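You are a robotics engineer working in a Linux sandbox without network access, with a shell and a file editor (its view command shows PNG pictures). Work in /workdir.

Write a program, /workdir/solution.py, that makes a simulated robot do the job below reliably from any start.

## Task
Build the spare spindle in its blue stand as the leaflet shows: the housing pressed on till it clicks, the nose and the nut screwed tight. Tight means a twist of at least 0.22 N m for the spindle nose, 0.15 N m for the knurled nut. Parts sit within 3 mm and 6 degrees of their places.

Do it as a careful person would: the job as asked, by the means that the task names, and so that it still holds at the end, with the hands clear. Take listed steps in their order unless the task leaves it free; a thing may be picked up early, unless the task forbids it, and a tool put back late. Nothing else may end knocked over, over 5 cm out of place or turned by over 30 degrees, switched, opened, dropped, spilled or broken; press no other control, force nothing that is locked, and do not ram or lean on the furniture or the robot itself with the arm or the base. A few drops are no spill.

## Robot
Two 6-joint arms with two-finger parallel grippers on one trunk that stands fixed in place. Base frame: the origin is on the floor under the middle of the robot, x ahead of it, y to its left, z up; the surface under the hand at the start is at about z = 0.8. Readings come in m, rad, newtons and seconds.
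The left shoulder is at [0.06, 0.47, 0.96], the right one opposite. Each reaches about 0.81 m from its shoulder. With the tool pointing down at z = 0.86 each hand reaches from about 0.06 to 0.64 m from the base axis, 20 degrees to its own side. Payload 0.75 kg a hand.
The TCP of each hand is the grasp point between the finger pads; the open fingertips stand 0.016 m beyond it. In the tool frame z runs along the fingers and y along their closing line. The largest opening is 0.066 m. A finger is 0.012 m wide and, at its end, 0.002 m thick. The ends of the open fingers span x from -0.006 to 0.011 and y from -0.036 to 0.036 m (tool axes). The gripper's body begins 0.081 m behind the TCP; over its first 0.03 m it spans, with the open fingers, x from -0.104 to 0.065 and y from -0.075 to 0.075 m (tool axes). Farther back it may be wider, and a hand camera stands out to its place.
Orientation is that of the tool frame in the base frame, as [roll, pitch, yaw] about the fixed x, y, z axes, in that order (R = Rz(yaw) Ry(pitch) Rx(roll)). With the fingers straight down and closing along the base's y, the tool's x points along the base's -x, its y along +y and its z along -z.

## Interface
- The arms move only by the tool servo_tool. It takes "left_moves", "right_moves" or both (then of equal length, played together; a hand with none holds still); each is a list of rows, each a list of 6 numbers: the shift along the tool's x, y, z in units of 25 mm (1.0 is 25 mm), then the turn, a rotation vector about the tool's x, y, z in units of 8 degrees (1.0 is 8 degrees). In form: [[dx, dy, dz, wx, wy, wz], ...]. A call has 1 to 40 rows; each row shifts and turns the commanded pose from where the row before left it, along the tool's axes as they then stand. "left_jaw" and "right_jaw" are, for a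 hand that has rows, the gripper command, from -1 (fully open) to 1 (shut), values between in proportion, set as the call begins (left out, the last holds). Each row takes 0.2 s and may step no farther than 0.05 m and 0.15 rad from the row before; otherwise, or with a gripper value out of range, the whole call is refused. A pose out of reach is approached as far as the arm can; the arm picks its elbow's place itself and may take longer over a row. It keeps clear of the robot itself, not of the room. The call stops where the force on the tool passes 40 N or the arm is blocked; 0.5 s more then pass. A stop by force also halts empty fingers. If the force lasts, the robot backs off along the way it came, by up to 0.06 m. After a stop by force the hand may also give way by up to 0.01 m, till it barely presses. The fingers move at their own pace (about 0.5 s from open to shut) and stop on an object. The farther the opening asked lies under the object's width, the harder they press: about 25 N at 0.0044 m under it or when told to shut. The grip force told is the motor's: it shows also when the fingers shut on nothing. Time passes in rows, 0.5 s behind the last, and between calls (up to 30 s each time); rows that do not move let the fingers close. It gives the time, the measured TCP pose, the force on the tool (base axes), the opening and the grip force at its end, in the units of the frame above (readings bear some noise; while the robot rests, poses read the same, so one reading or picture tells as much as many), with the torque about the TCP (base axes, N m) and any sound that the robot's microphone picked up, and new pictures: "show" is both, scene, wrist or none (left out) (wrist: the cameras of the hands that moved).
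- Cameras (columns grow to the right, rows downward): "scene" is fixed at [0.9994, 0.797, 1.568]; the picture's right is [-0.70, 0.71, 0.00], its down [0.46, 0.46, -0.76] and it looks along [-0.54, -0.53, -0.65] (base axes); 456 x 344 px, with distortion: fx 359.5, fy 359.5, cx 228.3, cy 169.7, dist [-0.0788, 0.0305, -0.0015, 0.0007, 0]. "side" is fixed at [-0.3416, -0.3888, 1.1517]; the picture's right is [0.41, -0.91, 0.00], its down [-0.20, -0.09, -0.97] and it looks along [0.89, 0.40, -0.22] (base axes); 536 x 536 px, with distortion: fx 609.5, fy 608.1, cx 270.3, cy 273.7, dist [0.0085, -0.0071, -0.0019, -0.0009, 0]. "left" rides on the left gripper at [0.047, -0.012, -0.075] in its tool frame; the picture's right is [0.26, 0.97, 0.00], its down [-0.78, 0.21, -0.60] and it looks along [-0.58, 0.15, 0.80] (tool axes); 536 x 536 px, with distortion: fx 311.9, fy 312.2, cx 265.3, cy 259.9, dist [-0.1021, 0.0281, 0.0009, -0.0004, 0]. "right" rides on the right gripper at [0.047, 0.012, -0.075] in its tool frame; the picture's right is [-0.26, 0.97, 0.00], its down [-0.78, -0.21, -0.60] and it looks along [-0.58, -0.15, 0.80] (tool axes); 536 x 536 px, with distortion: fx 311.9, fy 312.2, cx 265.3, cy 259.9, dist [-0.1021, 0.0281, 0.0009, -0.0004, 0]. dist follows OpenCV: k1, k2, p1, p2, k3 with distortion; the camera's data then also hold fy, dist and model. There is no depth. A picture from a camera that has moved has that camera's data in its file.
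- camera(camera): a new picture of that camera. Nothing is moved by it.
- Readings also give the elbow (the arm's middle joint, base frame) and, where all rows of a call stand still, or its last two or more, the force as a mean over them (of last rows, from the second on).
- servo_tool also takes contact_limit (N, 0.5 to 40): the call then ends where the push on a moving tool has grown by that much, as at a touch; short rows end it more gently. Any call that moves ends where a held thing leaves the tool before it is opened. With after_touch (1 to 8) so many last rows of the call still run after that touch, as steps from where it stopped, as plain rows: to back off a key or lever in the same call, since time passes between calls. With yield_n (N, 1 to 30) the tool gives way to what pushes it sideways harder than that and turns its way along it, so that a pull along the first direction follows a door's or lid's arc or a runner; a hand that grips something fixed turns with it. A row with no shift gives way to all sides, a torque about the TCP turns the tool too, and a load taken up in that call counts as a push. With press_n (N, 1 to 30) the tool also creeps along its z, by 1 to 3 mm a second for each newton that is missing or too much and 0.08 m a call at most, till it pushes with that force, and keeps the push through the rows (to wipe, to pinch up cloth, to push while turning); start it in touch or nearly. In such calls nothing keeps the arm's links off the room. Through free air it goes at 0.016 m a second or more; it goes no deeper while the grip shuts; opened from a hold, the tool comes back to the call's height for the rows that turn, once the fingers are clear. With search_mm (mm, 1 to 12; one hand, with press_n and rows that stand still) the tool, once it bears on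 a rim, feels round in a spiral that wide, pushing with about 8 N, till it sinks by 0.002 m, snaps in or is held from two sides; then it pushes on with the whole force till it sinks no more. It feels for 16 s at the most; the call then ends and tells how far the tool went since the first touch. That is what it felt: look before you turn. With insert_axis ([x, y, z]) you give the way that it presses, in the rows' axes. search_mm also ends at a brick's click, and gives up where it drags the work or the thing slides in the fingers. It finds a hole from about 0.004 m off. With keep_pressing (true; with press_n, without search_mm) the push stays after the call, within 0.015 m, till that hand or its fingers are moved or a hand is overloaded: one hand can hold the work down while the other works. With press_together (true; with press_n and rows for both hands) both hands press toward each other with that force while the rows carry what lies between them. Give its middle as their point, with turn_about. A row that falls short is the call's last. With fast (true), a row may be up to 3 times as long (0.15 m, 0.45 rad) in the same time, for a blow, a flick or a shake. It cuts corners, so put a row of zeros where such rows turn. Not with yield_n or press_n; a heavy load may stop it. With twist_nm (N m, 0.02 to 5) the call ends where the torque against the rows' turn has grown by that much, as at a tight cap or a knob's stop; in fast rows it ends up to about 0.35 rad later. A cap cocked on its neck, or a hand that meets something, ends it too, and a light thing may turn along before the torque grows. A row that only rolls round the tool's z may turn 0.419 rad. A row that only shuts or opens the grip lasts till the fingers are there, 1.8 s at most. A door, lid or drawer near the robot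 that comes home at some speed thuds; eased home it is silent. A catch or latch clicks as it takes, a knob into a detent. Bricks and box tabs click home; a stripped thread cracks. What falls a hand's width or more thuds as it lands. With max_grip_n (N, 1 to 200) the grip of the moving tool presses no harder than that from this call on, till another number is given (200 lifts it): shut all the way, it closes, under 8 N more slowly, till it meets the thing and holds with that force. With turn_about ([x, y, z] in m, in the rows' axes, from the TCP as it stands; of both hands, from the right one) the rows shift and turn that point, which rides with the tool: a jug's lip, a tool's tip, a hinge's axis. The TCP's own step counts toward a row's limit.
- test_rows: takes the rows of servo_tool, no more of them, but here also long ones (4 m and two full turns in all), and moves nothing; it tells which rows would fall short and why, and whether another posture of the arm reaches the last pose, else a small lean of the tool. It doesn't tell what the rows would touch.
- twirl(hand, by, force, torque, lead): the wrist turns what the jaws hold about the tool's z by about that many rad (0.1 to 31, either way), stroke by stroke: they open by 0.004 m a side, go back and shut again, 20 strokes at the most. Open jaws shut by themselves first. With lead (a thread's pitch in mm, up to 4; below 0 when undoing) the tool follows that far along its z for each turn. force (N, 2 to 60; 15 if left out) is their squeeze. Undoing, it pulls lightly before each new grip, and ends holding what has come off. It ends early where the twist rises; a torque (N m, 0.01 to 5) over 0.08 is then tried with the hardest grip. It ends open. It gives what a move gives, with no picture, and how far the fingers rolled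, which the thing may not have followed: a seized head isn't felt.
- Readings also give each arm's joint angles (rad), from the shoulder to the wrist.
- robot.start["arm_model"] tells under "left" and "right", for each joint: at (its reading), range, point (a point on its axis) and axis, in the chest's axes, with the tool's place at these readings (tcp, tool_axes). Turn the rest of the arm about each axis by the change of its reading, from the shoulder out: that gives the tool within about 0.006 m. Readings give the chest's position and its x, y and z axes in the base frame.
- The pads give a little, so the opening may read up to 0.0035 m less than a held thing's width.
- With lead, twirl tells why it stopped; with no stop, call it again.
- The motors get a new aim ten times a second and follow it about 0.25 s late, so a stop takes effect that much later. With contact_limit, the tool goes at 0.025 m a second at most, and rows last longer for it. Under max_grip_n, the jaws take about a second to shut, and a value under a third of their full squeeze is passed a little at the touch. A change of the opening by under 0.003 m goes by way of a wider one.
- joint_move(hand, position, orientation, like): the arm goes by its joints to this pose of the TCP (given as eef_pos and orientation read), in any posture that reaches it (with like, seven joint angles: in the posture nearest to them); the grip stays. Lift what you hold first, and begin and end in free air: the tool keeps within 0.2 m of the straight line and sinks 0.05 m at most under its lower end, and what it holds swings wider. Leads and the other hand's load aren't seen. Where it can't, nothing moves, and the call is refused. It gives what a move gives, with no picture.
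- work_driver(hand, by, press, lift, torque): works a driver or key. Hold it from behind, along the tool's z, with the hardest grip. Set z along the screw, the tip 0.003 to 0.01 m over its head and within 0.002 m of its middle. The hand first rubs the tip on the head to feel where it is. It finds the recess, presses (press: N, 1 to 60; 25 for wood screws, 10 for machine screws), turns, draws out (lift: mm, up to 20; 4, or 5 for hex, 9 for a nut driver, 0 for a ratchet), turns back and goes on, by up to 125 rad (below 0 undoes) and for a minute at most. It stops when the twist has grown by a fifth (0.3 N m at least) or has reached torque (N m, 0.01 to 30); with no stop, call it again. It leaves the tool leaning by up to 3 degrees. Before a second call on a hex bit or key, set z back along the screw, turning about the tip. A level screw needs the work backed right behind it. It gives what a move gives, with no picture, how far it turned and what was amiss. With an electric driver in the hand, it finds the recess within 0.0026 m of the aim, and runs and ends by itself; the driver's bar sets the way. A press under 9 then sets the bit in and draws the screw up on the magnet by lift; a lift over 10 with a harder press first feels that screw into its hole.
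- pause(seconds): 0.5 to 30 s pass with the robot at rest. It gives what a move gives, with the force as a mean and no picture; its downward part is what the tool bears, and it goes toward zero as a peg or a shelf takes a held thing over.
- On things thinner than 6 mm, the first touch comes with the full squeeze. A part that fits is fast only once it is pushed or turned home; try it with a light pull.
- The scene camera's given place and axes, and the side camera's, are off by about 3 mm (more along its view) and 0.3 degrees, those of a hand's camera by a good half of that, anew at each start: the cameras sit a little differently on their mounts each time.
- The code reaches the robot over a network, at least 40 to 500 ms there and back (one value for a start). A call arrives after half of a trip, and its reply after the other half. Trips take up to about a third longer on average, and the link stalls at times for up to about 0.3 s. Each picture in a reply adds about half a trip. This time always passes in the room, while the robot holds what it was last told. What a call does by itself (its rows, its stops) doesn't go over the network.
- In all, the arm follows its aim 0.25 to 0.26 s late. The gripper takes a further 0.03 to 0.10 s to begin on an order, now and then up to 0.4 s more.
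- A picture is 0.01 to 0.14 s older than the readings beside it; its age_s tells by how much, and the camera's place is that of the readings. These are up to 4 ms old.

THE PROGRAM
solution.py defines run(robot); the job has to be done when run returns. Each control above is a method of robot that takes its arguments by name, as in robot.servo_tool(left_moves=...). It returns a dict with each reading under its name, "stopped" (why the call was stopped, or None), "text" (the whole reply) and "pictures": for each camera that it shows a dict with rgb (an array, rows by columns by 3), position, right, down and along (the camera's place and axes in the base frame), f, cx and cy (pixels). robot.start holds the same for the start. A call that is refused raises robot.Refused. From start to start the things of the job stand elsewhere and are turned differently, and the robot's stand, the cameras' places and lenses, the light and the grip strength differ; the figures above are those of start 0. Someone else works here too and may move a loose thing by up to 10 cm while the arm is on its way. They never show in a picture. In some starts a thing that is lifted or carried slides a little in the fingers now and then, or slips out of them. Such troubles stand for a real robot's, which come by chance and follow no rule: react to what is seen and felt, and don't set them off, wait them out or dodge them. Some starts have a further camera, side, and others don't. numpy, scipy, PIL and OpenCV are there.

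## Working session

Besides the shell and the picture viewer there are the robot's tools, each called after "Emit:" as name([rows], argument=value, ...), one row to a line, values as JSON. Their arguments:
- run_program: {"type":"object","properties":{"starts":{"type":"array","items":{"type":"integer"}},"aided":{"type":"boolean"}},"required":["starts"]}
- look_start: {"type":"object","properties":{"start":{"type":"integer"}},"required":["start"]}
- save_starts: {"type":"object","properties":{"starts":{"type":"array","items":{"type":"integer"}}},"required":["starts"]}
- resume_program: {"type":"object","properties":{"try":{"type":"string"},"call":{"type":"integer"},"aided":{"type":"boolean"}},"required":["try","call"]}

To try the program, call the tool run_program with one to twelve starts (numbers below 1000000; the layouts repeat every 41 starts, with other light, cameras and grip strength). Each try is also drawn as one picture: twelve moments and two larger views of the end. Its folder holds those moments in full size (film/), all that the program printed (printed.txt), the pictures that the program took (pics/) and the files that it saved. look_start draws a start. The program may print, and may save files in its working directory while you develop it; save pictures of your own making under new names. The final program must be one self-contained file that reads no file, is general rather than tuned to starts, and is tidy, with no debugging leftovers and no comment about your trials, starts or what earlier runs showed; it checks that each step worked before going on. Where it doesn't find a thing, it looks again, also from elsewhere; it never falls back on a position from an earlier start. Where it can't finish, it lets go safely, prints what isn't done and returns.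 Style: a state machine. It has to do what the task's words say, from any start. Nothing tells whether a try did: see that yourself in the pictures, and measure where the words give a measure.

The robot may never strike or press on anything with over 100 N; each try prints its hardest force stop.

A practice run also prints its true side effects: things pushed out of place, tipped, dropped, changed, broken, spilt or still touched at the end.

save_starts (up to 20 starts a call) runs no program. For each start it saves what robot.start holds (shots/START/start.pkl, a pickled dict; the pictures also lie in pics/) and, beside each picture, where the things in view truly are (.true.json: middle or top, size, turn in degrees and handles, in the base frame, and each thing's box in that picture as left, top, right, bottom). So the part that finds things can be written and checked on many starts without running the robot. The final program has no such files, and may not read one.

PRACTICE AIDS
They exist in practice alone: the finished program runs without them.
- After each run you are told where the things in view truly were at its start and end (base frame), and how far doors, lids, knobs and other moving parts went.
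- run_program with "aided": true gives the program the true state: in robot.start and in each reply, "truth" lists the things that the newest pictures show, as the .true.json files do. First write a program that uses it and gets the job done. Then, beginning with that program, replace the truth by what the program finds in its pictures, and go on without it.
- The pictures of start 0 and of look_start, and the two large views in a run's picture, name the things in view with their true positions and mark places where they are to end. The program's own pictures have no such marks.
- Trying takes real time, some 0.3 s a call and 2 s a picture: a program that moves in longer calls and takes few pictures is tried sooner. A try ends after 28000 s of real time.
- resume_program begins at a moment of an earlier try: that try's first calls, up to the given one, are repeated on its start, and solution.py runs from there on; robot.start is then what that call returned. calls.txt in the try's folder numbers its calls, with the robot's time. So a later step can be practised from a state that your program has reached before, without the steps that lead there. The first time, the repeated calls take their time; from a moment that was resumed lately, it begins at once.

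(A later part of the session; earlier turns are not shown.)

```bash
cd /workdir; cat src/70_skills.py src/68_looking.py
```

```text
# ---------------------------------------------------------------- taking and placing

class Grip:
    """A way to take a part: the arm, its heading and lean about the part's axis, and the play between the fingers."""

    def __init__(self, part, arm, heading, lean, play):
        self.part, self.arm, self.lean = part, arm, lean
        self.opening = min(FULL_OPENING, part.width + play)
        self.on_part = backed_off(leaning(UP * part.grip, heading, lean), -2.5 * MM * (abs(part.axis[2]) < 0.5))

    def tool(self, height=0.0):
        """The tool's pose at a height on its way down, which runs in the plane of the fingers."""
        tool = self.part.pose @ self.on_part
        if height:
            way, across = self.arm.slant(self.arm.joints_for(tool), 0), tool[:3, 1]
            tool = shifted(tool, -height * (way - across * (way @ across)))
        return tool

    def gap(self, cell, cloud):
        """How far the hand keeps from the cloud on its way down, up to 3 mm; nought if the arm cannot go that way."""
        gap = 3 * MM
        for height in (0, 0.02, 0.06):
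            q = self.arm.joints_for(self.tool(height))
            gap = min(gap, cell.clearance(self.arm, q, cloud, self.opening)) if self.arm.strain(q) < np.inf else 0
            if gap <= 0:
                break
        return gap


def best_placing(cell, arm, part, in_hand, poses):
    """The cheapest turn about the part's axis at which the arm can hold it in each of the poses: (cost, turn)."""
    cloud, options = cell.cloud(arm, [part], cell.other(arm).parked), []
    for turn in np.arange(36) * 10 * DEG:
        tools = [pose @ frame(about_z(turn)) @ inverse(in_hand) for pose in poses]
        options.append((max(arm.strain(arm.backward(inverse(arm.base) @ tool)) for tool in tools), turn, tools))
    for cost, turn, tools in sorted(options, key=lambda option: option[0])[:12]:
        joints = [arm.joints_for(tool) for tool in tools] if cost < np.inf else [None]
        if all(arm.strain(q) < np.inf and cell.clearance(arm, q, cloud, part.width + 4 * MM, False) > 0 for q in joints):
            return cost, turn
    return np.inf, None


def awkwardness(up):
    """The cost of the hand's lean, from the upward direction in its frame. Best is a fair lean with the camera low."""
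    return ((np.arctan2(abs(up[0]), -up[2]) / DEG - 38) / 28) ** 2 + 1.5 * (up[0] > 0.2) + 3 * up[1] ** 2


def onto_spindle(cell, arm, part, in_hand, detour):
    """The cost of bringing a part that is held so onto the spindle, and its turn there.

    There is no turn if it is cheaper to set the part down first, with that cost for the detour.
    """
    cost, turn = best_placing(cell, arm, part, in_hand, [frame(None, UP * z) for z in (part.landing + 2 * MM, part.entry + 0.03)])
    cost += awkwardness(in_hand[:3, 2])
    by_mat = detour + onto_mat(cell, arm, part, in_hand)[0] if cost > detour else np.inf
    return (by_mat, None) if by_mat < cost else (cost, turn)


def onto_mat(cell, arm, part, in_hand):
    """The cost of setting a part that is held so on a free spot of the mat, and its pose there.

    It should stand upright, unless it is slender; else it should lie with its top toward the arm.
    """
    spots = np.mgrid[-0.09:0.1:0.015, -0.25:0.26:0.015, 0:1].reshape(3, -1).T
    room = cdist(spots[:, :2], cell.cloud(arm, [part], cell.other(arm).parked)[:, :2]).min(1) - part.shape.reach
    spots = spots[np.argsort(np.linalg.norm(spots - (-0.05, 0.13 * arm.sign, 0), axis=1) - 10 * np.minimum(room, 0.04))]
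    for cost, veer in enumerate((None, 0, 45, -45, 90, -90, 135, -135, 180)):
        for spot in spots[:12:4] if cost or not part.holders else ():
            pose = frame(None, spot)
            if cost:
                turn = about_z(arm.heading(spot) + veer * DEG) @ about_y(-np.pi / 2)
                pose = frame(turn, spot + UP * part.shape.radius - turn @ part.shape.middle)
            strain, turn = best_placing(cell, arm, part, in_hand, [pose, shifted(pose, UP * 0.06)])
            if turn is not None:
                return 0.5 * (cost + strain), pose @ frame(about_z(turn))
    return np.inf, None


def plan_grip(cell, part, detour):
    """The cheapest grip with which one arm can take the part and bring it on; None if there is none."""
    options, onward, faces = [], {}, [part.pose]
    if part.name in TWO_FACED and part.axis[2] < 0.5:
        faces.append(part.pose @ frame(about_y(np.pi), 2 * part.shape.middle))
    leans = np.concatenate([np.arange(20, 160, 7.5), -np.arange(20, 160, 7.5)]) * DEG
    for face, heading, lean in itertools.product(faces, np.arange(0, 360, 10) * DEG, leans):
        tool = face @ leaning(UP * part.grip, heading, lean)
        for arm in cell.arms if tool[2, 2] < -0.3 else ():
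            strain = max(arm.strain(arm.backward(inverse(arm.base) @ shifted(tool, UP * z))) for z in (0, 0.06))
            options.append((strain + awkwardness(tool[2, :3]), arm, face, heading, lean))
    clouds = {arm: cell.cloud(arm, [part], cell.other(arm).parked) + (0, 0, 0, MM) for arm in cell.arms}
    least, best, best_face = np.inf, None, part.pose
    for cost, arm, part.pose, heading, lean in sorted(options, key=lambda option: option[0]):
        for play, risk in ((14 * MM, 0), (9 * MM, 1), (5 * MM, 3)):
            if cost + risk + onward.get((arm, lean), 0) < least:
                grip = Grip(part, arm, heading, lean, play)
                gap = grip.gap(cell, clouds[arm])
                if gap > 0:
                    if (arm, lean) not in onward:
                        onward[arm, lean] = onto_spindle(cell, arm, part, inverse(grip.on_part), detour)[0]
                    total = cost + risk + onward[arm, lean] + 2 * (1 - gap / (3 * MM))
                    if total < least:
                        least, best, best_face = total, grip, part.pose
    part.pose = best_face
    note("plan", part.name, round(least, 2), *([best.arm.side, round(best.lean / DEG), round(best.opening * 1e3)] if best else []))
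    return best


def take(cell, grip):
    """Comes down on the part and shuts the fingers. Tells if the part was still there, and is held."""
    arm, part = grip.arm, grip.part

    def step(height, turn=(0, 0, 0)):
        cell.nudge(arm, PINCH, apply(grip.tool(height), PINCH), turn)
        note("step", height * 1e3, (apply(arm.tool, PINCH) - apply(grip.tool(height), PINCH)) * 1e3, arm.force)

    arm.jaw = grip.opening
    over = min(apply(part.pose, part.shape.cloud)[:, 2].max() - apply(grip.tool(), PINCH)[2], 25 * MM)
    cell.come_down(arm, grip.tool(over + 28 * MM))
    if not examine(cell, [arm], part, resting_doubt(part.pose, 2 * MM, 3 * DEG)):
        return False
    step(over + 12 * MM, twist_between(arm.tool, grip.tool())[3:])
    step(min(over + 3 * MM, 12 * MM))
    if not examine(cell, [arm], part, resting_doubt(part.pose, MM, 2 * DEG)):
        return False
    step(3 * MM)
    step(0.3 * MM)
    cell.set_jaw(arm, 0, max_grip_n=200)
    note("gripped", arm)
    if not -3.2 * MM < arm.opening - part.width < 2 * MM:
        return False
    arm.held, arm.in_hand = part, inverse(arm.tool) @ part.pose
    return True


def rise(cell, arm, by):
    cell.slide(arm, shifted(arm.tool, UP * by), pace=0.3)


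def let_go(cell, arm, opening):
    """Opens the fingers without pressing, and draws them back and up."""
    cell.relax(arm)
    arm.held = None
    cell.set_jaw(arm, min(opening, FULL_OPENING))
    cell.slide(arm, shifted(arm.tool, -unit(arm.tool[:3, 2] * (1, 1, 0)) * 50 * MM + UP * 45 * MM), pace=0.4)


def guide_of(cell, part):
    return cell.parts.get(GUIDES.get(part.name, "rotor"))


def centre_line(cell, part, z):
    """The point at that height of the line along which a part goes in."""
    guide = guide_of(cell, part)
    if guide is None:
        return UP * z
    if guide.name == "rotor":
        return guide.place + guide.axis * (z - guide.place[2]) / guide.axis[2]
    return np.append(guide.middle[:2], z)


def on_spindle(part):
    return np.hypot(*part.place[:2]) < 15 * MM and part.place[2] < part.entry + 12 * MM


def astray(cell, part, way, by, tilt):
    """Tells if the part tilts, or is off the way that leads to the mouth of its seat."""
    miss = part.place - centre_line(cell, part, part.entry)
    return np.linalg.norm(miss + way * miss[2]) > by or angle_between(part.axis, UP) > tilt


def glide_in(cell, arm, eyes, way):
    """Brings the held part's foot down onto the mouth of its seat. Tells if the pictures showed it there."""
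    part = arm.held

    def goal(height):
        return centre_line(cell, part, part.entry) - way * height * MM

    def step(height):
        cell.nudge(arm, arm.in_hand[:3, 3], goal(height), cross(part.axis, UP) * (height > 5))
        note("glide", height, (part.place - goal(height)) * 1e3, part.axis[:2] / DEG)

    step(14)
    for _ in range(3):
        step(7.5)
        seen = examine(cell, eyes, part, spread(0.8 * MM, 1.2 * DEG), guide_of(cell, part))
        if seen and not astray(cell, part, way, 3 * MM, 2.5 * DEG):
            break
    else:
        return False
    for height in (3.5, 1.5, 0.3):
        step(height)
    return True


def lower(cell, arm):
    """Lowers the held part along its line in short steps till it bears on something."""
    part, free_force, stalled = arm.held, arm.force[2], 0
    line, floor = functools.partial(centre_line, cell, part), part.landing
    for _ in range(45):
        z, before = part.place[2], arm.q
        step = 2 * MM if z > part.entry - 4 * MM or stalled else np.clip((z - floor) / 1.5, 2 * MM, 12 * MM)
        gain = 0.5 * (z > floor + 2 * MM and not stalled)
        cell.nudge(arm, arm.in_hand[:3, 3], part.place + (line(z - step) - part.place) * (gain, gain, 1),
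                   gain * cross(part.axis, UP), free=False)
        stalled = 0 if z - part.place[2] > 0.5 * step else stalled + 1
        note("lower", (part.place - line(part.place[2]))[:2] * 1e3, round(part.place[2] * 1e3, 1), part.axis[:2] / DEG, arm.force, cell.sounds)
        if not stalled:
            arm.learn_band(before)
        elif stalled > 6 or arm.force[2] - free_force > 2.5 and stalled >= (2 if part.place[2] < floor + 1.5 * MM else 3):
            break


def draw_off(cell, arm):
    part = arm.held
    for _ in range(20):
        if part.place[2] < part.entry + 20 * MM:
            cell.nudge(arm, arm.in_hand[:3, 3], centre_line(cell, part, part.place[2] + 12 * MM), free=False)


def feel_in(cell, arm, press):
    """Lets the robot feel round for the way in, where a part has come to bear on a rim."""
    cell.relax(arm)
    reply = cell.servo({arm: [[0.0] * 6] * 3}, press_n=press, search_mm=3, insert_axis=[float(v) for v in -arm.tool[2, :3]])
    note("feel", arm.held.place * 1e3, reply["stopped"])
    cell.relax(arm)


def press_till_click(cell, arm):
    for _ in range(8):
        if "snap" in cell.sounds or "click" in cell.sounds:
            return True
        cell.ease(arm, -2.5 * MM * UP)
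        note("press", arm.held.place * 1e3, arm.force)
    return False


def find_on_spindle(cell, eyes, part, height):
    """Fits a part on the spindle, at the height where it belongs or else higher up. Tells if it was seen."""
    for z in np.arange(height, part.entry + 4 * MM, 7 * MM) if eyes else ():
        part.pose = frame(None, centre_line(cell, part, z))
        if examine(cell, eyes, part, spread([MM, MM, 1.5 * MM], 1.5 * DEG)):
            return True
    part.pose = None
    return False


def put_down(cell, arm):
    """Sets the held part down on the mat."""
    part = arm.held
    pose = onto_mat(cell, arm, part, arm.in_hand)[1]
    if pose is None:
        raise Trouble(f"the {part.name} cannot be set down")
    cell.come_down(arm, shifted(pose, UP * 20 * MM) @ inverse(arm.in_hand))
    examine(cell, [arm], part, spread(1.5 * MM, 3 * DEG))
    for height in (10 * MM, 4 * MM, MM, -MM):
        cell.nudge(arm, arm.in_hand[:3, 3], pose[:3, 3] + UP * height, cross(part.axis, pose[:3, 2]) * (height > MM), height > 0)
    cell.relax(arm)
    arm.held = None
    cell.set_jaw(arm, min(part.width + 12 * MM, FULL_OPENING))
    rise(cell, arm, 60 * MM)
# ---------------------------------------------------------------- looking

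# Where the left arm looks to survey the bench (the right one mirrors it): focus, slope, distance, turn of the heading.
SURVEY = [((-20, 90), 60, 300, 30), ((-120, 50), 50, 260, 35), ((-125, 230), 50, 260, 30),
          ((-40, 300), 60, 270, 30), ((40, 230), 60, 270, -10), ((60, 40), 68, 270, 0)]
SEEN = 0.44    # share of a thing's edges that a picture has to show


def vantage(cell, arm, focus, slope, distance, aside=20 * DEG, turn=0):
    """Joints from which the arm's camera looks down that slope at the focus; None if there are none.

    `aside` is the line of sight's angle from the fingers: up to 24 degrees it passes ahead of them, beyond that between.
    """
    sight = unit(np.array([-np.sin(aside), 0.1 * arm.sign, np.cos(aside)]))
    heading, cloud, options = arm.heading(focus) + turn * arm.sign, cell.cloud(arm), []
    for veer, tilt, back in itertools.product(np.arange(-3, 4), (0, 1, -1, 2, 3), (0, 1, 2, 3)):
        axes = about_z(heading + veer * 15 * DEG) @ about_y(np.pi / 2 + slope - tilt * 8 * DEG + aside)
        tool = frame(axes, focus - axes @ (sight * (distance + back * 0.03) + arm.mount[:3, 3]))
        cost = 0.3 * veer ** 2 + 0.4 * tilt ** 2 + 0.7 * back ** 2 + arm.strain(arm.backward(inverse(arm.base) @ tool))
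        options.append((cost, tool))
    for cost, tool in sorted(options, key=lambda option: option[0])[:60]:
        q = arm.joints_for(tool)
        if cost + arm.strain(q) < np.inf and cell.clearance(arm, q, cloud) > 15 * MM:
            return q
    return None


def go_to_vantage(cell, arm, *where, **how):
    goal = vantage(cell, arm, *where, **how)
    path = None if goal is None else cell.way_to(arm, goal)
    if path:
        cell.drive(arm, path)
    return bool(path)


def sight(cell, arm):
    """A view of the bench whose camera pose the fixtures bear out, or None. It calibrates the arm, afresh if need be."""
    picture, trials = cell.pictures(arm)[arm.side], []
    before = arm.errors, arm.doubt, arm.seen_at, arm.calibrated
    if arm.calibrated:
        view = arm.view(picture)
        cell.calibrate({arm: view})
        trials.append((view.agreement + 0.08, view, (arm.errors, arm.doubt, arm.seen_at, True)))
    for _ in range(2):
        if trials and trials[-1][0] > 0.62:
            break
        arm.forget()
        view = arm.view(picture)
        match_board(view, cell.dice)
        support = cell.measure({arm: view}, widths=(5, 4, 3, 2, 1.3, 0.9, 0.7))
        count, share = support[view, cell.fixtures[3]]
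        if count > 100 and share > 0.62:
            trials.append((view.agreement, view, (arm.errors, arm.doubt, arm.seen_at, True)))
    _, view, (arm.errors, arm.doubt, arm.seen_at, arm.calibrated) = max([(0.47, None, before)] + trials, key=lambda t: t[0])
    return view


def sweep(cell, stray):
    """Views of the whole bench. With `stray`, they are taken from somewhat other places."""
    views = []
    for arm in cell.arms:
        cell.park(cell.other(arm))
        for (x, y), slope, distance, turn in SURVEY:
            dx, dy, steeper, veer = stray * cell.dice.uniform(-1, 1, 4)
            focus = np.array([x + 40 * dx, y * arm.sign + 50 * dy, 0]) * MM
            if go_to_vantage(cell, arm, focus, (slope + 10 * steeper) * DEG, distance * MM, 14 * DEG, (turn + 30 * veer) * DEG):
                views.append(sight(cell, arm))
    return [view for view in views if view]


def look_around(cell, place, distance):
    """Views of a place on the bench from two sides, by the nearer arm."""
    arm, views = min(cell.arms, key=lambda arm: np.linalg.norm(apply(arm.base, arm.shoulder) - place)), []
    cell.park(cell.other(arm))
    for slope, turn in ((58, 0), (50, 45)):
        if go_to_vantage(cell, arm, place, slope * DEG, distance, 16 * DEG, turn * DEG):
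            views.append(sight(cell, arm))
    return [view for view in views if view]


def examine(cell, arms, part, doubt, guide=None):
    """Fits a part anew in the arms' pictures, and with it the seated part that guides it. Tells if it was seen."""
    views = cell.views(*arms)
    things, hand = [part] + [guide] * bool(guide), next((arm for arm in arms if arm.held is part), None)
    kept = [(item, dict(vars(item))) for item in things + list(arms) + list(views.values())]
    wide = np.sqrt(doubt[0, 0]) * 312 / np.linalg.norm(part.middle - views[arms[0]].eye)
    trials = []
    for attempt in range(3 if hand else 1):
        if attempt:
            slide = np.kron(np.eye(2), hand.tool[:3, :3])
            slide = slide @ spread(np.array([5, 0.7, 5]) * MM, np.array([2, 12, 2]) * DEG) @ slide.T
            shift_onto_edges(views.values(), part, slide, [cell.hiders(arm) for arm in views], cell.dice)
        part.doubt = doubt
        if guide:
            guide.doubt = spread([MM, MM, 0.3 * MM], 0.4 * DEG)
        support = cell.measure(views, things, [w for w in (9, 6.5, 4.5) if w < 1.5 * wide] + [3, 2, 1.3, 0.9, 0.7])
        counts, shares = np.array([support[view, part] for view in views.values()]).T
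        for thing in things:
            thing.doubt = None
        trials.append((counts @ shares / (counts.sum() + 3) - 0.04 * bool(attempt), [(item, dict(vars(item))) for item, _ in kept]))
        for item, state in kept:
            vars(item).update(state)
        if trials[-1][0] > SEEN + 0.1:
            break
    share, states = max(trials, key=lambda trial: trial[0])
    if share > SEEN:
        for item, state in states:
            vars(item).update(state)
    return share > SEEN
```

```bash
cd /workdir; cat dev/full.py dev/ed.py dev/calls.py build.py; ls runs | tail -5; ls runs/040* ; cat dev/cfg.txt
```

```text
"""runs the job with notes, pictures and checkpoints"""
import sys; sys.path.insert(0,'/workdir/dev')
from devtools import *
import glob, traceback
class Full:
    def __init__(s,robot):
        s.robot=Log(robot); s.robot.last=robot.start; s.f=open('notes.txt','w'); s.k=0; s.name=os.path.basename(os.getcwd()); s.start=int(s.name.split('start')[1].split('_')[0]); s.n0=0
        spindle.note=s.note; os.makedirs('my',exist_ok=True); os.makedirs('ck',exist_ok=True); s.t0=time.time(); s.fits=open('fits.pkl','wb'); s.job=None
    def p(s,*a): print(f'[{s.robot.n+s.n0}]',*a,file=s.f,flush=True)
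    def note(s,what,*a):
        c=s.job.cell
        if what=='measure':
            views,things,support=a; s.k+=1; fr=sys._getframe(2); names=[]
            while fr.f_code.co_name!='step' or 'state' not in fr.f_locals: names.append(fr.f_code.co_name); fr=fr.f_back
            who='<'.join(n for n in names if n not in('calibrate','examine','look') and n[0]!='<')
            part=things[0] if things else None
            if things:
                shown=list(things)
                cv2.imwrite(f'my/{s.k:03d}_{names[-1]}.jpg',np.hstack([crop(v,shown,c.hiders(arm),(things[-1] if 'screw' in names else part).middle,134,2,spacing=6) for arm,v in views.items()]))
            pickle.dump(dict(n=s.robot.n,k=s.k,who=who,things=[t.name for t in things],views={a_.side:(v.pose,v.doubt,v.agreement,np.packbits(v.mask),a_.tool,a_.opening) for a_,v in views.items()},poses={t.name:t.pose for t in c.known_parts()}),s.fits); s.fits.flush()
            sh=' '.join(f'{t.name.split()[-1]}:{n}/{w:.2f}' for (v,t),(n,w) in support.items() if n and (t in things[:2] or t.name=='stand'))
            cam=' '.join(f'{arm.side[0]}:{v.agreement:.2f},{np.linalg.norm(twist_between(v.expected,v.pose)[:3])*1e3:.1f}mm' for arm,v in views.items())
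            x=''
            if part and 'screw' not in names:
                x=f'{(part.place*1e3).round(1)} tilt {(part.axis[:2]*57.3).round(1)}'
                for arm in c.arms:
                    if arm.held is part: G=arm.in_hand; x+=f' inhand {((apply(G,UP*part.grip)-PINCH)*1e3).round(1)} lean {np.degrees(np.arctan2(-G[0,2],-G[2,2])):.0f}'
                if len(things)>1: x+=f' guide {(things[1].place*1e3).round(1)} {(things[1].axis[:2]*57.3).round(1)}'
            s.p(f'#{s.k}',who,x,sh,cam)
        elif what=='state':
            j=s.job; t=s.robot.last['time_s']
            s.p('==',a[0],j.part.name if j.to_do else '',f't={t:.0f} real={time.time()-s.t0:.0f} cpu={time.process_time():.0f}')
            r=c.robot; c.robot=None; ov,vw=j.overviews,j.views; j.overviews,j.views=[],[]; j.visits[State[a[0]]]-=1
            pickle.dump((j,a[0],s.robot.n+s.n0),open(f'ck/{s.robot.n+s.n0}_{t:.1f}_{a[0]}.pkl','wb')); c.robot=r; j.overviews,j.views=ov,vw; j.visits[State[a[0]]]+=1
        elif a and isinstance(a[0],Arm):
            arm=a[0]; s.p(what,arm.side,f'open {arm.opening*1e3:.1f}','pinch',(apply(arm.tool,PINCH)*1e3).round(1),'F',arm.force,*a[1:])
        else: s.p(what,*[x.round(1) if isinstance(x,np.ndarray) and what!='screwing' else x for x in a])
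def run(robot):
    d=Full(robot)
    cfg=eval(open('/workdir/dev/cfg.txt').read()) if os.path.exists('/workdir/dev/cfg.txt') else {}
    if robot.start['time_s']>0.5:
        job,name,d.n0=pickle.load(open(cfg['resume'],'rb')); job.cell.robot=d.robot; state=State[name]; job.cell.furniture=furniture()
        print('resumed',name,[np.abs(Arm(a.side,robot.start).q-a.q).max().round(4) for a in job.cell.arms]); job.cell.take(robot.start)
        for n,p in job.cell.parts.items(): p.__dict__.update({k:v for k,v in Part(n).__dict__.items() if k not in('pose','doubt','sure','seated')})
    else: job,state=Job(d.robot),State.WAKE
    d.job=job; spindle.print=lambda *a:(d.p('PRINT',*a),print(*a) if 'in place' not in a[0] else 0)
    try:
        while state is not State.DONE:
            state=job.step(state)
            if job.to_do and (job.part.name==cfg.get('stop') or time.time()-d.t0>cfg.get('limit',6000)): break
    except Exception: traceback.print_exc(limit=-4,file=sys.stdout); d.p(traceback.format_exc())
    print('left:',len(job.to_do),'sim',round(d.robot.last['time_s']),'real',round(time.time()-d.t0),'calls',d.robot.n)
def sub(f,a,b,n=1):
    f=f if '/' in f else [g for g in __import__('glob').glob('/workdir/src/'+f+'*')][0]
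    s=open(f).read(); assert a in s,(f,a); assert n!=1 or s.count(a)==1,('many',f,a); open(f,'w').write(s.replace(a,b))
from devtools import *
def show(run,a,b):
    L=load(f'/workdir/runs/{run}/log.pkl',False); T=start_truth(int(run.split('start')[1])); S=np.r_[T['spindle build stand']['centre'][:2],0.81]
    for e in L[a:b+1]:
        r,kw=e['r'],e['kw']; o=f"{e['n']} {r['time_s']:.1f} "
        for h in('left','right'):
            if h+'_moves' in kw: o+=f"{h[0]}{len(kw[h+'_moves'])}r j{kw.get(h+'_jaw',9):.2f} "
        o+=' '.join(f'{k}={v}' for k,v in kw.items() if '_moves' not in k and '_jaw' not in k and k!='show')
        for h in('left','right'):
            p=(np.array(r[h+'_eef_pos'])-S)*1e3
            if np.hypot(*p[:2])<200: o+=f" |{h[0]} {p.round().astype(int)} w{r[h+'_gripper_width']*1e3:.1f} g{r[h+'_grip_force']:.0f} F{np.round(r[h+'_force']).astype(int)} Tz{r[h+'_torque'][2]:.2f}"
        print(o,r.get('heard',''),(r['stopped'] or '')[:70])
if __name__=='__main__': show(sys.argv[1],int(sys.argv[2]),int(sys.argv[3]))
import glob,sys,re
src='\n\n'.join(open(f).read() for f in sorted(glob.glob('/workdir/src/[0-9]*.py')))
open('/workdir/dev/spindle.py','w').write(src)
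clean=re.sub(r'(?m)^ +note\(.*\n','',src.replace('def note(*words):\n    pass\n\n\n',''))
compile(clean,'x','exec'); assert 'note(' not in clean
open('/workdir/dev/clean.py','w').write(clean)
if sys.argv[1:]==['final']: open('/workdir/solution.py','w').write(clean)
if sys.argv[1:]==['dev']: open('/workdir/solution.py','w').write("import sys; sys.path.insert(0,'/workdir/dev')\nfrom full import run\n")
print(len(clean.splitlines()),'lines')
039_start79
040_start82
040_start85
040_start86
040_start92
runs/040_start82:
calls.txt
ck
film
film.png
fits.pkl
log.pkl
my
notes.txt
pics
printed.txt
solution.py

runs/040_start85:
calls.txt
ck
film
film.png
fits.pkl
log.pkl
my
notes.txt
pics
printed.txt
solution.py

runs/040_start86:
calls.txt
ck
film
film.png
fits.pkl
log.pkl
my
notes.txt
pics
printed.txt
solution.py

runs/040_start92:
calls.txt
ck
film
film.png
fits.pkl
log.pkl
my
notes.txt
pics
printed.txt
solution.pycat: dev/cfg.txt: No such file or directory
```

```bash
cd /workdir; cat src/65_finding.py src/66_spotting.py
```

```text
# ---------------------------------------------------------------- finding the board

def blueness(colours):
    red, blue = colours[..., 0], colours[..., 2]
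    return np.clip((blue - red) / (blue + red + 40), -0.05, 0.35)


def board_pattern(x, y, stand_x, stand_y):
    """How blue the bench should look where a line of sight meets the mat's level and the stand's top."""
    on_stand = np.minimum(np.maximum(abs(x), abs(y)), np.maximum(abs(stand_x), abs(stand_y))) < 0.055
    return ((abs(x - 0.005) < 0.127) & (abs(y) < 0.277)) + 1.5 * on_stand


def find_board(views):
    """The board's origin in the frame of the views, to a few centimetres."""
    step = 0.01
    x, y = np.meshgrid(np.arange(0.05, 0.95, step), np.arange(-0.75, 0.75, step), indexing="ij")
    points = np.stack([x, y, np.full_like(x, MAT_LEVEL)], -1)
    x, y = np.meshgrid(np.arange(-18, 19) * step, np.arange(-33, 34) * step, indexing="ij")
    pattern, score = board_pattern(x, y, x, y), 0
    for view in views:
        seen = view.shows(points).astype(float)
        blue = seen * blueness(view.colours(view.project(points)))
        n, p, pp, b, pb = (cv2.filter2D(image, -1, pattern ** power, borderType=cv2.BORDER_CONSTANT)
                           for image, power in ((seen, 0), (seen, 1), (seen, 2), (blue, 0), (blue, 1)))
        score = score + (pb - p * b / (n + 1)) / np.sqrt(pp - p * p / (n + 1) + 20)
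    return points[np.unravel_index(score.argmax(), score.shape)]


def evolve(score, doubt, dice, rounds, count):
    """Draws twists, and narrows the draw round by round to those that score best. Gives its last mean and covariance."""
    mean = np.zeros(6)
    for _ in range(rounds):
        twists = dice.multivariate_normal(mean, doubt, count)
        best = twists[np.argsort(score(twists))[-count // 8:]] - mean
        mean, doubt = mean + best.mean(0), 0.75 * best.T @ best / len(best) + 0.25 * doubt
    return mean, doubt


def match_board(view, dice):
    """Moves a camera that is much in doubt to where the board's outlines fall best on the steps in blue that it sees."""
    blue, free, doubt = blueness(view.smooth), (view.mask == 0).astype(np.float32), 2 * view.doubt
    for blur in (40, 10):
        around = cv2.blur(blue * free, (3 * blur,) * 2) / (cv2.blur(free, (3 * blur,) * 2) + 1e-6)
        contrast = (np.clip(cv2.blur(blue, (4, 4)) - around, -0.05, 0.05) * free).ravel().astype(float)
        drawn = dice.choice(contrast.size, 3000, p=contrast ** 2 / (contrast @ contrast))
        rays = view.rays(np.column_stack(np.unravel_index(drawn, blue.shape)[::-1])).astype(np.float32)

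        def score(twists):
            x, y, z = Rotation.from_rotvec(twists[:, 3:]).as_matrix().astype(np.float32).transpose(1, 0, 2) @ rays.T
            eye_x, eye_y, eye_z = (view.eye + twists[:, :3]).astype(np.float32).T[..., None]
            reaches = [(level - eye_z) / np.minimum(z, -1e-3) for level in (0, STAND_TOP)]
            pattern = board_pattern(*(at + reach * way for reach in reaches for at, way in ((eye_x, x), (eye_y, y))))
            return pattern @ (np.sign(contrast[drawn]) - np.sign(contrast[drawn]).mean())

        view.pose, doubt = moved(view.pose, evolve(score, doubt, dice, 14, 200)[0]), spread(8 * MM, 1.5 * DEG)
# ---------------------------------------------------------------- finding the parts

def ramp(value, low, high):
    return np.clip((value - low) / (high - low), 0, 1)


class Colours:
    """Where a view shows each of the parts' colours, apart from the things that are known."""

    def __init__(self, view, known, label):
        self.view, self.edges = view, view.edge_maps(1.2)
        coarse = np.stack(np.meshgrid(*(np.arange(2, size, 4) for size in view.size)), -1)
        x, y, _ = view.on_level(coarse, TABLE).T.reshape(3, *coarse.shape[:2])
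        self.open = cv2.resize((x > TABLE_EDGE).astype(np.float32), view.size) * (view.mask == 0) * self.beside(known)
        self.unlabelled = self.beside([label])
        samples = view.smooth[2::4, 2::4].reshape(-1, 3)
        on_mat = (over_board(x, y, -8 * MM) & (self.open[2::4, 2::4] > 0)).ravel()
        mat = np.median(samples[on_mat], 0) if on_mat.sum() > 100 else np.median(samples, 0) * 0.75 * MAT_COLOUR
        r, g, b = np.moveaxis((view.smooth + 4) / mat * MAT_COLOUR, -1, 0).astype(np.float32)
        light = (r + g + b) / 3
        self.maps = {"red": ramp(1 - np.maximum(g, b) / r, 0.14, 0.3) * ramp((g - b) / (abs(r - b) + 0.01), 0.35, 0.2),
                     "yellow": ramp(1 - b / g, 0.33, 0.5) * ramp(g / r, 0.62, 0.72),
                     "blue": ramp(1 - r / b, 0.34, 0.48) * ramp(light, 0.25, 0.4),
                     "dark": ramp(light, 0.88, 0.62) * ramp(abs(b - r) / (light + 0.4), 0.17, 0.11)}

    def beside(self, things):
        view, free = self.view, np.ones(self.view.mask.shape, np.uint8)
        for points in [apply(thing.pose, thing.shape.cloud) for thing in things]:
            points = points[(points - view.eye) @ view.pose[:3, 2] > 0.02]
            if len(points):
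                cv2.fillConvexPoly(free, cv2.convexHull(np.round(view.project(points)).astype(np.int32)), 0)
        return cv2.erode(free, np.ones((5, 5), np.uint8))

    def at(self, pixels, colour):
        """How open the picture is at these pixels, and how much of the colour it shows there."""
        whole = np.round(pixels).astype(int)
        x, y = np.moveaxis(np.clip(whole, 0, self.view.size - 1), -1, 0)
        weight = self.open[y, x] * (x == whole[..., 0]) * (y == whole[..., 1])
        if colour == "yellow":
            weight = weight * self.unlabelled[y, x]
        return weight, weight * self.maps[colour][y, x]

    def likeness(self, part, pose, shifts):
        """How well colours and edges match the part at each shift from a pose, and how much of it is in sight."""
        view, shape, back = self.view, part.shape, inverse(pose)
        middle, eye = apply(pose, shape.middle), apply(back, view.eye)
        sight = swing(UP, unit(middle - view.eye))
        grid = np.mgrid[-1.15:1.15:22j, -1.15:1.15:22j].reshape(2, -1).T
        points = middle + grid[np.hypot(*grid.T) < 1.2] * shape.reach @ sight[:, :2].T
        met = np.nan_to_num(shape.crossings(apply(back, 2 * points - view.eye), eye))
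        painted = (met.max(1) > 0) & np.isin(met.argmax(1), part.painted)
        moves = (view.project(middle + shifts) - view.project(middle))[:, None]
        weight, colour = self.at(view.project(points) + moves, part.colour)
        both, seen = colour @ painted, weight @ painted
        overlap = both / (seen + colour.sum(1) - both + 2)
        rim, tangents, _ = view.outline(Thing(part.name, shape, pose), (), 3.5)
        pixels, normals, _ = view.across(apply(pose, rim), tangents @ pose[:3, :3].T)
        edges = view.edge_score(self.edges, pixels + moves, normals).sum(1) / (len(rim) + 10)
        return overlap + 2 * edges, (seen / (painted.sum() + 2)) ** 2 / (middle - view.eye) .dot(middle - view.eye)


def seeds(palettes, part):
    """Places where the views agree on a patch of the part's colour and about its size."""
    step = 3 * MM
    x, y = np.meshgrid(np.arange(TABLE_EDGE, 0.23, step), np.arange(-0.42, 0.38, step), indexing="ij")
    points = np.stack([x, y, np.where(over_board(x, y, 0), 0, TABLE) + part.paint_level], -1)
    weight = colour = 0
    for palette in palettes:
        offsets = points - palette.view.eye
        near = (offsets @ palette.view.pose[:3, 2] > 0.02) / (offsets ** 2).sum(-1) ** 2
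        more_weight, more_colour = palette.at(palette.view.project(points), part.colour)
        weight, colour = weight + near * more_weight, colour + near * more_colour
    share, size = colour / (weight + 10), part.shape.radius / step
    patch = cv2.GaussianBlur(share, (0, 0), 0.7 * size) - cv2.GaussianBlur(share, (0, 0), 1.3 * size)
    peaks = (patch == cv2.dilate(patch, np.ones((int(size) * 2 + 1,) * 2))) & (patch > max(0.012, 0.3 * patch.max() * (part.colour == "dark")))
    return points[peaks][np.argsort(-patch[peaks])[:4]]


def stances(part, place):
    """The ways that a part can rest near a place: its pose, the shifts from it, and how unlikely each of those is."""
    shape = part.shape
    span = max(9 * MM, shape.radius * (1 if part.name == "motor housing" else 0.5))
    shifts = np.mgrid[-span:span:11j, -span:span:11j, 0:1].reshape(3, -1).T
    rims = np.vstack([circle(40) * r + UP * z for r, z in shape.start]) - shape.middle
    on_edge = over_board(*place[:2], 2 * shape.radius) and not over_board(*place[:2], -shape.radius)
    ways = [(0, 0), *[(180, 0)] * (part.name not in TWO_FACED), *((90, h) for h in range(0, 360, 30)),
            *itertools.product((12, 18, 26, 35, 45) * bool(on_edge), range(0, 360, 45))]
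    for tilt, heading in ways:
        turn = about_z(heading * DEG) @ about_y(tilt * DEG)
        x, y, z = np.moveaxis(rims @ turn.T + (place * (1, 1, 0) + shifts)[:, None], -1, 0)
        by_board, by_table = np.where(over_board(x, y, 0), -z, -1).max(1), TABLE - z.min(1)
        if tilt % 90:
            inner = place + shifts - turn[:, 2] * shape.radius / np.sin(tilt * DEG) * 1.5
            fits = (abs(by_board - by_table) < 3 * MM) & over_board(inner[:, 0], inner[:, 1], 0)
        else:
            fits = (by_board < by_table) | over_board(*(place + shifts).T[:2], 2 * MM)
        if fits.any():
            pose = frame(turn, place * (1, 1, 0) + UP * np.maximum(by_board, by_table)[fits].mean() - turn @ shape.middle)
            heights = np.maximum(by_board, by_table)[fits]
            yield pose, shifts[fits] + UP * (heights - heights.mean())[:, None], 0.04 * (tilt > 0) + 0.06 * (tilt > 90)


def rate(palettes, part, pose, shifts):
    scores, weights = np.array([palette.likeness(part, pose, shifts) for palette in palettes]).transpose(1, 0, 2)
    return (scores * weights).sum(0) / (weights.sum(0) + 1.5)


def recognise(cell, palettes, part, place):
    """The best pose of a part near a place, with its score."""
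    around = place + np.vstack([circle(8) * part.shape.radius * 0.8, UP * 0])
    sights = [(palette.view.shows(around) * palette.at(palette.view.project(around), part.colour)[0]).mean() ** 2
              / np.linalg.norm(palette.view.eye - place) for palette in palettes]
    palettes = [palettes[k] for k in np.argsort(sights)[::-1][:3] if sights[k] > 0.3]
    if not palettes:
        return 0, None
    rough = []
    for pose, shifts, unlikely in stances(part, place):
        scores = rate(palettes, part, pose, shifts)
        rough.append((scores.max() - unlikely, shifted(pose, shifts[scores.argmax()]), unlikely))
    rough.sort(key=lambda option: -option[0])
    views, best = [palette.view for palette in palettes], (0, None)
    for score, pose, unlikely in rough[:4]:
        if score > max(0.4, 0.7 * rough[0][0]):
            trial = Thing(part.name, part.shape, pose, resting_doubt(pose, 2 * MM, 8 * DEG))
            hiders = [BOARD] + cell.fixtures[3:] + [other for other in cell.known_parts() if other is not part]
            fit(views, [trial], [hiders] * len(views), (2.5, 1.8, 1.2, 0.8))
            best = max(best, (rate(palettes, part, trial.pose, np.zeros((1, 3)))[0] - unlikely, trial.pose), key=lambda b: b[0])
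    return best


def resting_doubt(pose, place, turn):
    """What can be in doubt about a part at rest: the bench sets its height and its tilt, unless it leans."""
    if 0.1 < abs(pose[2, 2]) < 0.995:
        return spread(place, turn)
    return spread([place, place, 0.4 * MM], [0.3 * DEG, 0.3 * DEG, turn])


def in_holder(cell, views, part):
    """The part's pose if the views show it standing in its block."""
    best = (0.5, None)
    for pose in part.holders:
        trial = Thing(part.name, part.shape, pose, spread([MM, MM, 0.4 * MM], 0.5 * DEG))
        counts, shares = np.array(list(fit(views, [trial], [cell.fixtures[3:]] * len(views), (2, 1.3, 0.9)).values())).T
        best = max(best, (counts @ shares / (counts.sum() + 10), trial.pose), key=lambda option: option[0])
    note("holder", part.name, best[0])
    return best[1]


def spot(cell, views, parts, least=0.8):
    """Finds the parts anew in the views. Those that are not found are left without a pose."""
    for view in views:
        view.doubt = None
    for part in parts:
        part.pose = in_holder(cell, views, part) if views else None
        part.sure = part.pose is not None
    for dark in (False, True):
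        group = [part for part in parts if part.pose is None and (part.colour == "dark") == dark]
        if not group or not views:
            continue
        palettes = [Colours(view, cell.fixtures[3:] + cell.known_parts(), cell.fixtures[2]) for view in views]
        found = [(*recognise(cell, palettes, part, place), part) for part in group for place in seeds(palettes, part)]
        for score, pose, part in sorted(found, key=lambda option: -option[0]):
            if score > least and part.pose is None:
                middle, radius = apply(pose, part.shape.middle), part.shape.radius
                if all(np.linalg.norm(middle - other.middle) > 0.7 * (radius + other.shape.radius)
                       for other in cell.known_parts()):
                    part.pose, part.sure = pose, score > 1.55 and pose[2, 2] > 0.995
                    note("spotted", part.name, round(score, 2), part.middle * 1e3, part.axis)


def shift_onto_edges(views, thing, doubt, hiders, dice):
    """Moves a thing, within that doubt, to where its edges fall best on those in the pictures."""
    terms = []
    for view, hidden in zip(views, hiders):
        points, tangents, _ = view.outline(thing, hidden, 4.0)
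        if len(points):
            points = apply(thing.pose, points)
            normals = view.across(points, tangents @ thing.pose[:3, :3].T)[1]
            terms.append((view, view.edge_maps(2.5), points - thing.middle, normals))

    def score(twists):
        turns = Rotation.from_rotvec(twists[:, 3:]).as_matrix().transpose(0, 2, 1)
        return sum(view.edge_score(maps, view.project(points @ turns + thing.middle + twists[:, None, :3]), normals).sum(1)
                   for view, maps, points, normals in terms)

    if terms:
        twist = evolve(score, doubt, dice, 10, 300)[0]
        thing.pose = shifted(turned_about(thing.pose, thing.middle, rotation(twist[3:])), twist[:3])
```

```bash
cd /workdir; grep -n -A70 "== SCREW" runs/040_start85/notes.txt | cut -c1-230 | head -90; ls runs/040_start85/ck | sort -n | tail -12;  ls runs/040_start82/ck | sort -n | tail -22 | head -8
```

```text
292:[297] == SCREW spindle nose t=669 real=1008 cpu=127
293-[297] screwing left 31.0 2.50056809620962 -87.49943190379038 [0.24 0.97 0.  ]
294-[301] #64 steady<screw  stand:280/0.72 housing:360/0.40 r:0.58,0.9mm
295-[303] #65 steady<screw  stand:258/0.66 housing:407/0.41 r:0.54,0.4mm
296-[304] hold right open 66.2 pinch [-1.1 -2.  78.1] F [-5.  -4.1  1.3]
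297-[305] hold right open 66.2 pinch [ 0.7  0.7 80.7] F [-5.5 -4.8  2.2]
298-[307] hold right open 50.7 pinch [ 0.3  1.2 80.8] F [-0.1  0.2  0. ]
299-[309] #66 reach<screw  stand:107/0.68 housing:204/0.75 l:0.70,0.2mm
300-[311] #67 reach<screw  stand:80/0.65 housing:202/0.71 l:0.68,0.2mm
301-[312] there left open 65.9 pinch [ -0.4  -0.3 123.1] F [-5.5  4.6 -1. ]
302-[314] turn left open 54.0 pinch [  0.3   1.3 122.6] F [-7.6  3.5  4. ] -0.023 holder [-0.01  0.04  0.03] [ 0.19  1.   80.81] popsnap
303-[315] back left open 65.9 pinch [  1.   -0.5 123.1] F [-6.7  9.  -1.1]
304-[316] turn left open 54.2 pinch [ -0.6   0.7 122.5] F [-6.4  1.1  3.8] -0.025 holder [-0.06  0.02 -0.04] [-0.61  1.73 80.71] popsnap
305-[317] back left open 65.7 pinch [ -0.4  -0.2 122.5] F [-6.6  6.6 -1. ]
306-[318] turn left open 53.9 pinch [ -0.   -0.2 123.8] F [-6.3  1.2  3. ] -0.005 holder [-0.1   0.01 -0.03] [-0.6   1.62 80.71] popsnap
307-[319] back left open 66.1 pinch [ -0.1  -1.2 122.7] F [-6.3  5.7 -1.3]
308-[320] turn left open 53.7 pinch [  0.2   0.  122.6] F [-4.6 -1.3  2.5] 0.019 holder [-0.09 -0.08 -0.02] [-0.7   1.82 80.81] popsnap
309-[321] back left open 65.9 pinch [  0.6   0.3 122.5] F [-5.9  7.1 -1.2]
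310-[322] turn left open 53.6 pinch [ -0.7  -0.2 121.8] F [-5.7  0.3  1. ] -0.013 holder [-0.17 -0.01 -0.08] [-0.76  1.8  80.84] popsnap
311-[323] back left open 66.1 pinch [  0.1  -0.1 123.5] F [-6.   6.  -1.2]
312-[324] turn left open 53.9 pinch [ -0.2  -0.6 123.9] F [-6.4  0.9  3.9] -0.028 holder [ 0.04  0.   -0.02] [-0.63  1.73 80.82] popsnap
313-[325] back left open 66.1 pinch [  0.1  -0.3 123.2] F [-5.4  7.4 -1.4]
314-[326] turn left open 53.7 pinch [ -0.3  -0.4 123.6] F [-5.6  0.5  1.7] -0.07 holder [-0.17 -0.01 -0.04] [-0.69  1.81 80.85] popsnap
315-[327] back left open 66.0 pinch [  1.7  -0.4 123. ] F [-7.   7.8 -1.3]
316-[328] turn left open 53.7 pinch [ -1.1   0.3 123.2] F [-6.4  1.7  3. ] -0.031 holder [ 0.05 -0.05 -0.03] [-1.11  2.23 81.06] popsnappop
317-[329] back left open 65.9 pinch [ -0.3  -0.1 123.1] F [-5.6  6.4 -1.4]
318-[330] turn left open 53.8 pinch [ -0.2   0.6 121.3] F [-5.7  0.3  1.6] 0.034 holder [-0.11  0.08 -0.03] [-0.68  1.71 80.84] popsnappopsnap
319-[331] back left open 66.2 pinch [  0.1  -0.4 122.6] F [-5.5  6.8 -1.1]
320-[332] turn left open 53.6 pinch [  0.5  -1.2 126.2] F [-4.5 -1.1  4.1] 0.104 holder [-0.13 -0.01 -0.07] [-0.7   1.81 80.95] popsnappopsnap
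321-[333] back left open 66.1 pinch [  0.5   0.5 123. ] F [-5.6  6.8 -1.5]
322-[334] turn left open 53.8 pinch [ -0.3  -0.2 123.1] F [-6.  -0.2  3.6] -0.078 holder [ 0.06 -0.03 -0.07] [-0.7   1.71 80.85] popsnappopsnap
323-[335] back left open 65.9 pinch [  1.1  -0.1 123.3] F [-2.2  3.   0.6]
324-[336] turn left open 53.8 pinch [  0.2   0.  124.3] F [-4.6 -0.5  3.1] -0.301 holder [-0.01  0.02 -0.33] [-0.59  1.71 80.85] popsnappopsnap
325-[337] back left open 66.0 pinch [  0.2  -0.5 122.5] F [-4.4  6.1 -0.9]
326-[338] turn left open 53.9 pinch [  1.3   6.9 120.5] F [-9.8  6.3  3.9] -0.151 holder [ 0.04  0.07 -0.16] [ 0.59  0.68 80.82] popsnappopsnap
327-[339] back left open 65.8 pinch [  0.1   0.1 123.3] F [-4.8  6.6 -0.8]
328-[340] turn left open 53.8 pinch [  2.6   8.  120. ] F [-10.6   7.4   3.2] -0.221 holder [ 0.1   0.31 -0.23] [ 1.46 -0.16 81.38] popsnappopsnap
329-[341] back left open 66.0 pinch [ -0.1  -0.4 122.4] F [-5.   6.3 -1.1]
330-[342] turn left open 54.5 pinch [  1.1   4.7 117.9] F [-8.3  2.8 -0.1] -0.217 holder [ 0.16  0.09 -0.14] [-0.    1.19 81.05] popsnappopsnap
331-[343] back left open 66.0 pinch [  1.7   0.6 123.7] F [-6.4  7.4 -0.3]
332-[344] turn left open 52.4 pinch [  4.2   9.8 118.9] F [-11.4   9.2   2.2] -0.159 holder [ 0.13  0.33 -0.21] [ 2.26 -0.98 81.48] popsnappopsnap
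333-[345] back left open 66.2 pinch [ -0.8  -0.8 123.5] F [-5.4  7.  -1.3]
334-[346] turn left open 51.4 pinch [  5.3  11.6 118.5] F [-2.2  5.   9.3] -0.151 holder [ 0.15  0.37 -0.09] [ 3.   -1.78 81.57] popsnappopsnap
335-[347] back left open 65.9 pinch [ -0.1   0.  122.9] F [-4.8  6.3 -0.9]
336-[348] turn left open 54.2 pinch [  3.2   7.9 116. ] F [-8.8  6.3  1.3] -0.288 holder [ 0.02  0.09 -0.23] [ 1.8  -0.97 81.06] popsnappopsnap
337-[349] back left open 66.0 pinch [  1.4  -1.1 122.8] F [-6.6  7.2 -1.5]
338-[350] turn left open 51.8 pinch [  7.6  13.9 118.4] F [0.9 3.9 9.6] -0.021 holder [ 0.09  0.43 -0.05] [ 3.81 -3.1  81.05] popsnappopsnappop
339-[351] back left open 66.0 pinch [  0.   -0.2 122.4] F [-5.3  6.9 -1.2]
340-[352] turn left open 51.9 pinch [  8.3  15.1 118.5] F [-10.8  11.8   2.8] -0.162 holder [ 0.2   0.53 -0.07] [ 4.03 -3.62 81.17] popsnappopsnappopsnap
341-[353] back left open 66.0 pinch [  2.4   3.  124.5] F [-4.7  7.4 -2.7]
342-[354] turn left open 52.2 pinch [  9.5  14.4 118.2] F [-11.7  12.3   3.1] -0.086 holder [ 0.15  0.53 -0.09] [ 4.54 -3.94 81.17] popsnappopsnappopsnap
343-[355] back left open 66.1 pinch [  7.    5.7 123.7] F [-4.7 10.6 -0.6]
344-[365] PRINT SCREW: the left hand lost the spindle nose
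345-[365] == RECOVER spindle nose t=902 real=1526 cpu=155
346:[367] == SCREW spindle nose t=903 real=1527 cpu=155
347-[367] screwing left 31.0 2.50056809620962 -87.49943190379038 [0.24 0.97 0.  ]
348-[370] #68 steady<screw  stand:216/0.32 housing:339/0.56 r:0.45,1.3mm
349-[372] #69 steady<screw  stand:268/0.68 housing:378/0.39 r:0.49,1.5mm
350-[373] hold right open 65.7 pinch [ 0.5 -3.3 79.5] F [-6.1 -3.9  1.4]
351-[374] hold right open 65.7 pinch [ 0.4  1.6 79.3] F [-5.  -4.2  1.5]
352-[376] hold right open 51.5 pinch [ 0.5  1.8 79.2] F [ 4.4  4.9 -0.4]
353-[378] #70 reach<screw  stand:103/0.56 housing:191/0.73 l:0.49,0.7mm
354-[380] #71 reach<screw  stand:84/0.45 housing:202/0.72 l:0.45,0.3mm
355-[381] there left open 65.4 pinch [  0.5  -0.2 122.8] F [-4.9  4.4 -1.1]
356-[383] turn left open 53.5 pinch [  1.5   3.8 116.9] F [-11.8   5.9  -1.1] -0.17 holder [ 0.12  0.03 -0.13] [ 0.5   0.97 79.36] popsnappopsnappopsnap
357-[384] back left open 66.1 pinch [  1.   -1.3 122.3] F [-5.2  7.2 -1.2]
358-[385] turn left open 51.8 pinch [  4.2  10.1 119.8] F [-11.8  10.7   2.3] -0.309 holder [ 0.1   0.32 -0.34] [ 3.09 -1.33 79.8 ] popsnappopsnappopsnap
359-[386] back left open 66.0 pinch [ -0.1  -0.2 123.7] F [-5.3  5.8 -0.8]
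360-[387] turn left open 51.6 pinch [  5.2  10.1 119.9] F [-12.6  10.1   3.8] -0.324 holder [ 0.18  0.36 -0.31] [ 3.47 -1.63 80.02] popsnappopsnappopsnap
361-[388] back left open 66.2 pinch [  0.2  -0.6 122.6] F [-5.5  5.4 -1.2]
362-[389] turn left open 52.7 pinch [  4.3   8.9 117.8] F [-9.7  7.2  3.7] -0.224 holder [ 0.08  0.24 -0.25] [ 2.49 -1.2  79.7 ] popsnappopsnappopsnap
363-[390] back left open 65.9 pinch [  0.8  -0.  123. ] F [-5.1  5.7 -1.3]
364-[400] PRINT SCREW: the left hand lost the spindle nose
365-[400] == RECOVER spindle nose t=1021 real=1759 cpu=179
366:[402] == SCREW spindle nose t=1022 real=1760 cpu=179
367-[402] screwing left 31.0 2.50056809620962 -87.49943190379038 [0.24 0.97 0.  ]
368-[405] #72 steady<screw  stand:209/0.27 housing:352/0.51 r:0.42,1.0mm
369-[407] #73 steady<screw  stand:284/0.73 housing:392/0.42 r:0.53,1.3mm
370-[408] hold right open 66.1 pinch [ 0.1 -2.9 79.8] F [-5.9 -4.6  1.2]
371-[409] hold right open 66.1 pinch [ 0.3  0.6 79.8] F [-5.5 -4.3  1.6]
372-[411] hold right open 51.1 pinch [ 0.5  0.5 79.2] F [1.5 2.1 0.2]
373-[413] #74 reach<screw  stand:103/0.65 housing:187/0.75 l:0.51,1.0mm
374-[415] #75 reach<screw  stand:78/0.51 housing:199/0.70 l:0.44,0.5mm
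375-[416] there left open 65.9 pinch [  1.7  -0.2 126.3] F [-1.7  1.2  1. ]
376-[427] PRINT SCREW: the left hand lost the spindle nose
377-[427] == RECOVER spindle nose t=1113 real=1902 cpu=201
378:[429] == SCREW spindle nose t=1115 real=1903 cpu=201
379-[429] screwing left 31.0 2.50056809620962 -87.49943190379038 [0.24 0.97 0.  ]
380-[432] #76 steady<screw  stand:210/0.30 housing:352/0.46 r:0.43,0.8mm
381-[434] #77 steady<screw  stand:271/0.68 housing:400/0.42 r:0.51,0.9mm
293_659.0_RELEASE.pkl
296_668.0_CHECK.pkl
297_668.8_SCREW.pkl
365_901.8_RECOVER.pkl
367_903.4_SCREW.pkl
400_1020.9_RECOVER.pkl
402_1022.5_SCREW.pkl
427_1113.1_RECOVER.pkl
429_1114.8_SCREW.pkl
480_1288.9_RECOVER.pkl
482_1290.8_GIVE_UP.pkl
482_1290.8_SCREW.pkl
229_554.4_LIFT.pkl
231_559.2_ALIGN.pkl
241_582.2_INSERT.pkl
254_596.3_RELEASE.pkl
257_605.2_CHECK.pkl
258_606.1_GRIP.pkl
258_606.1_PLAN.pkl
268_627.2_LIFT.pkl
```

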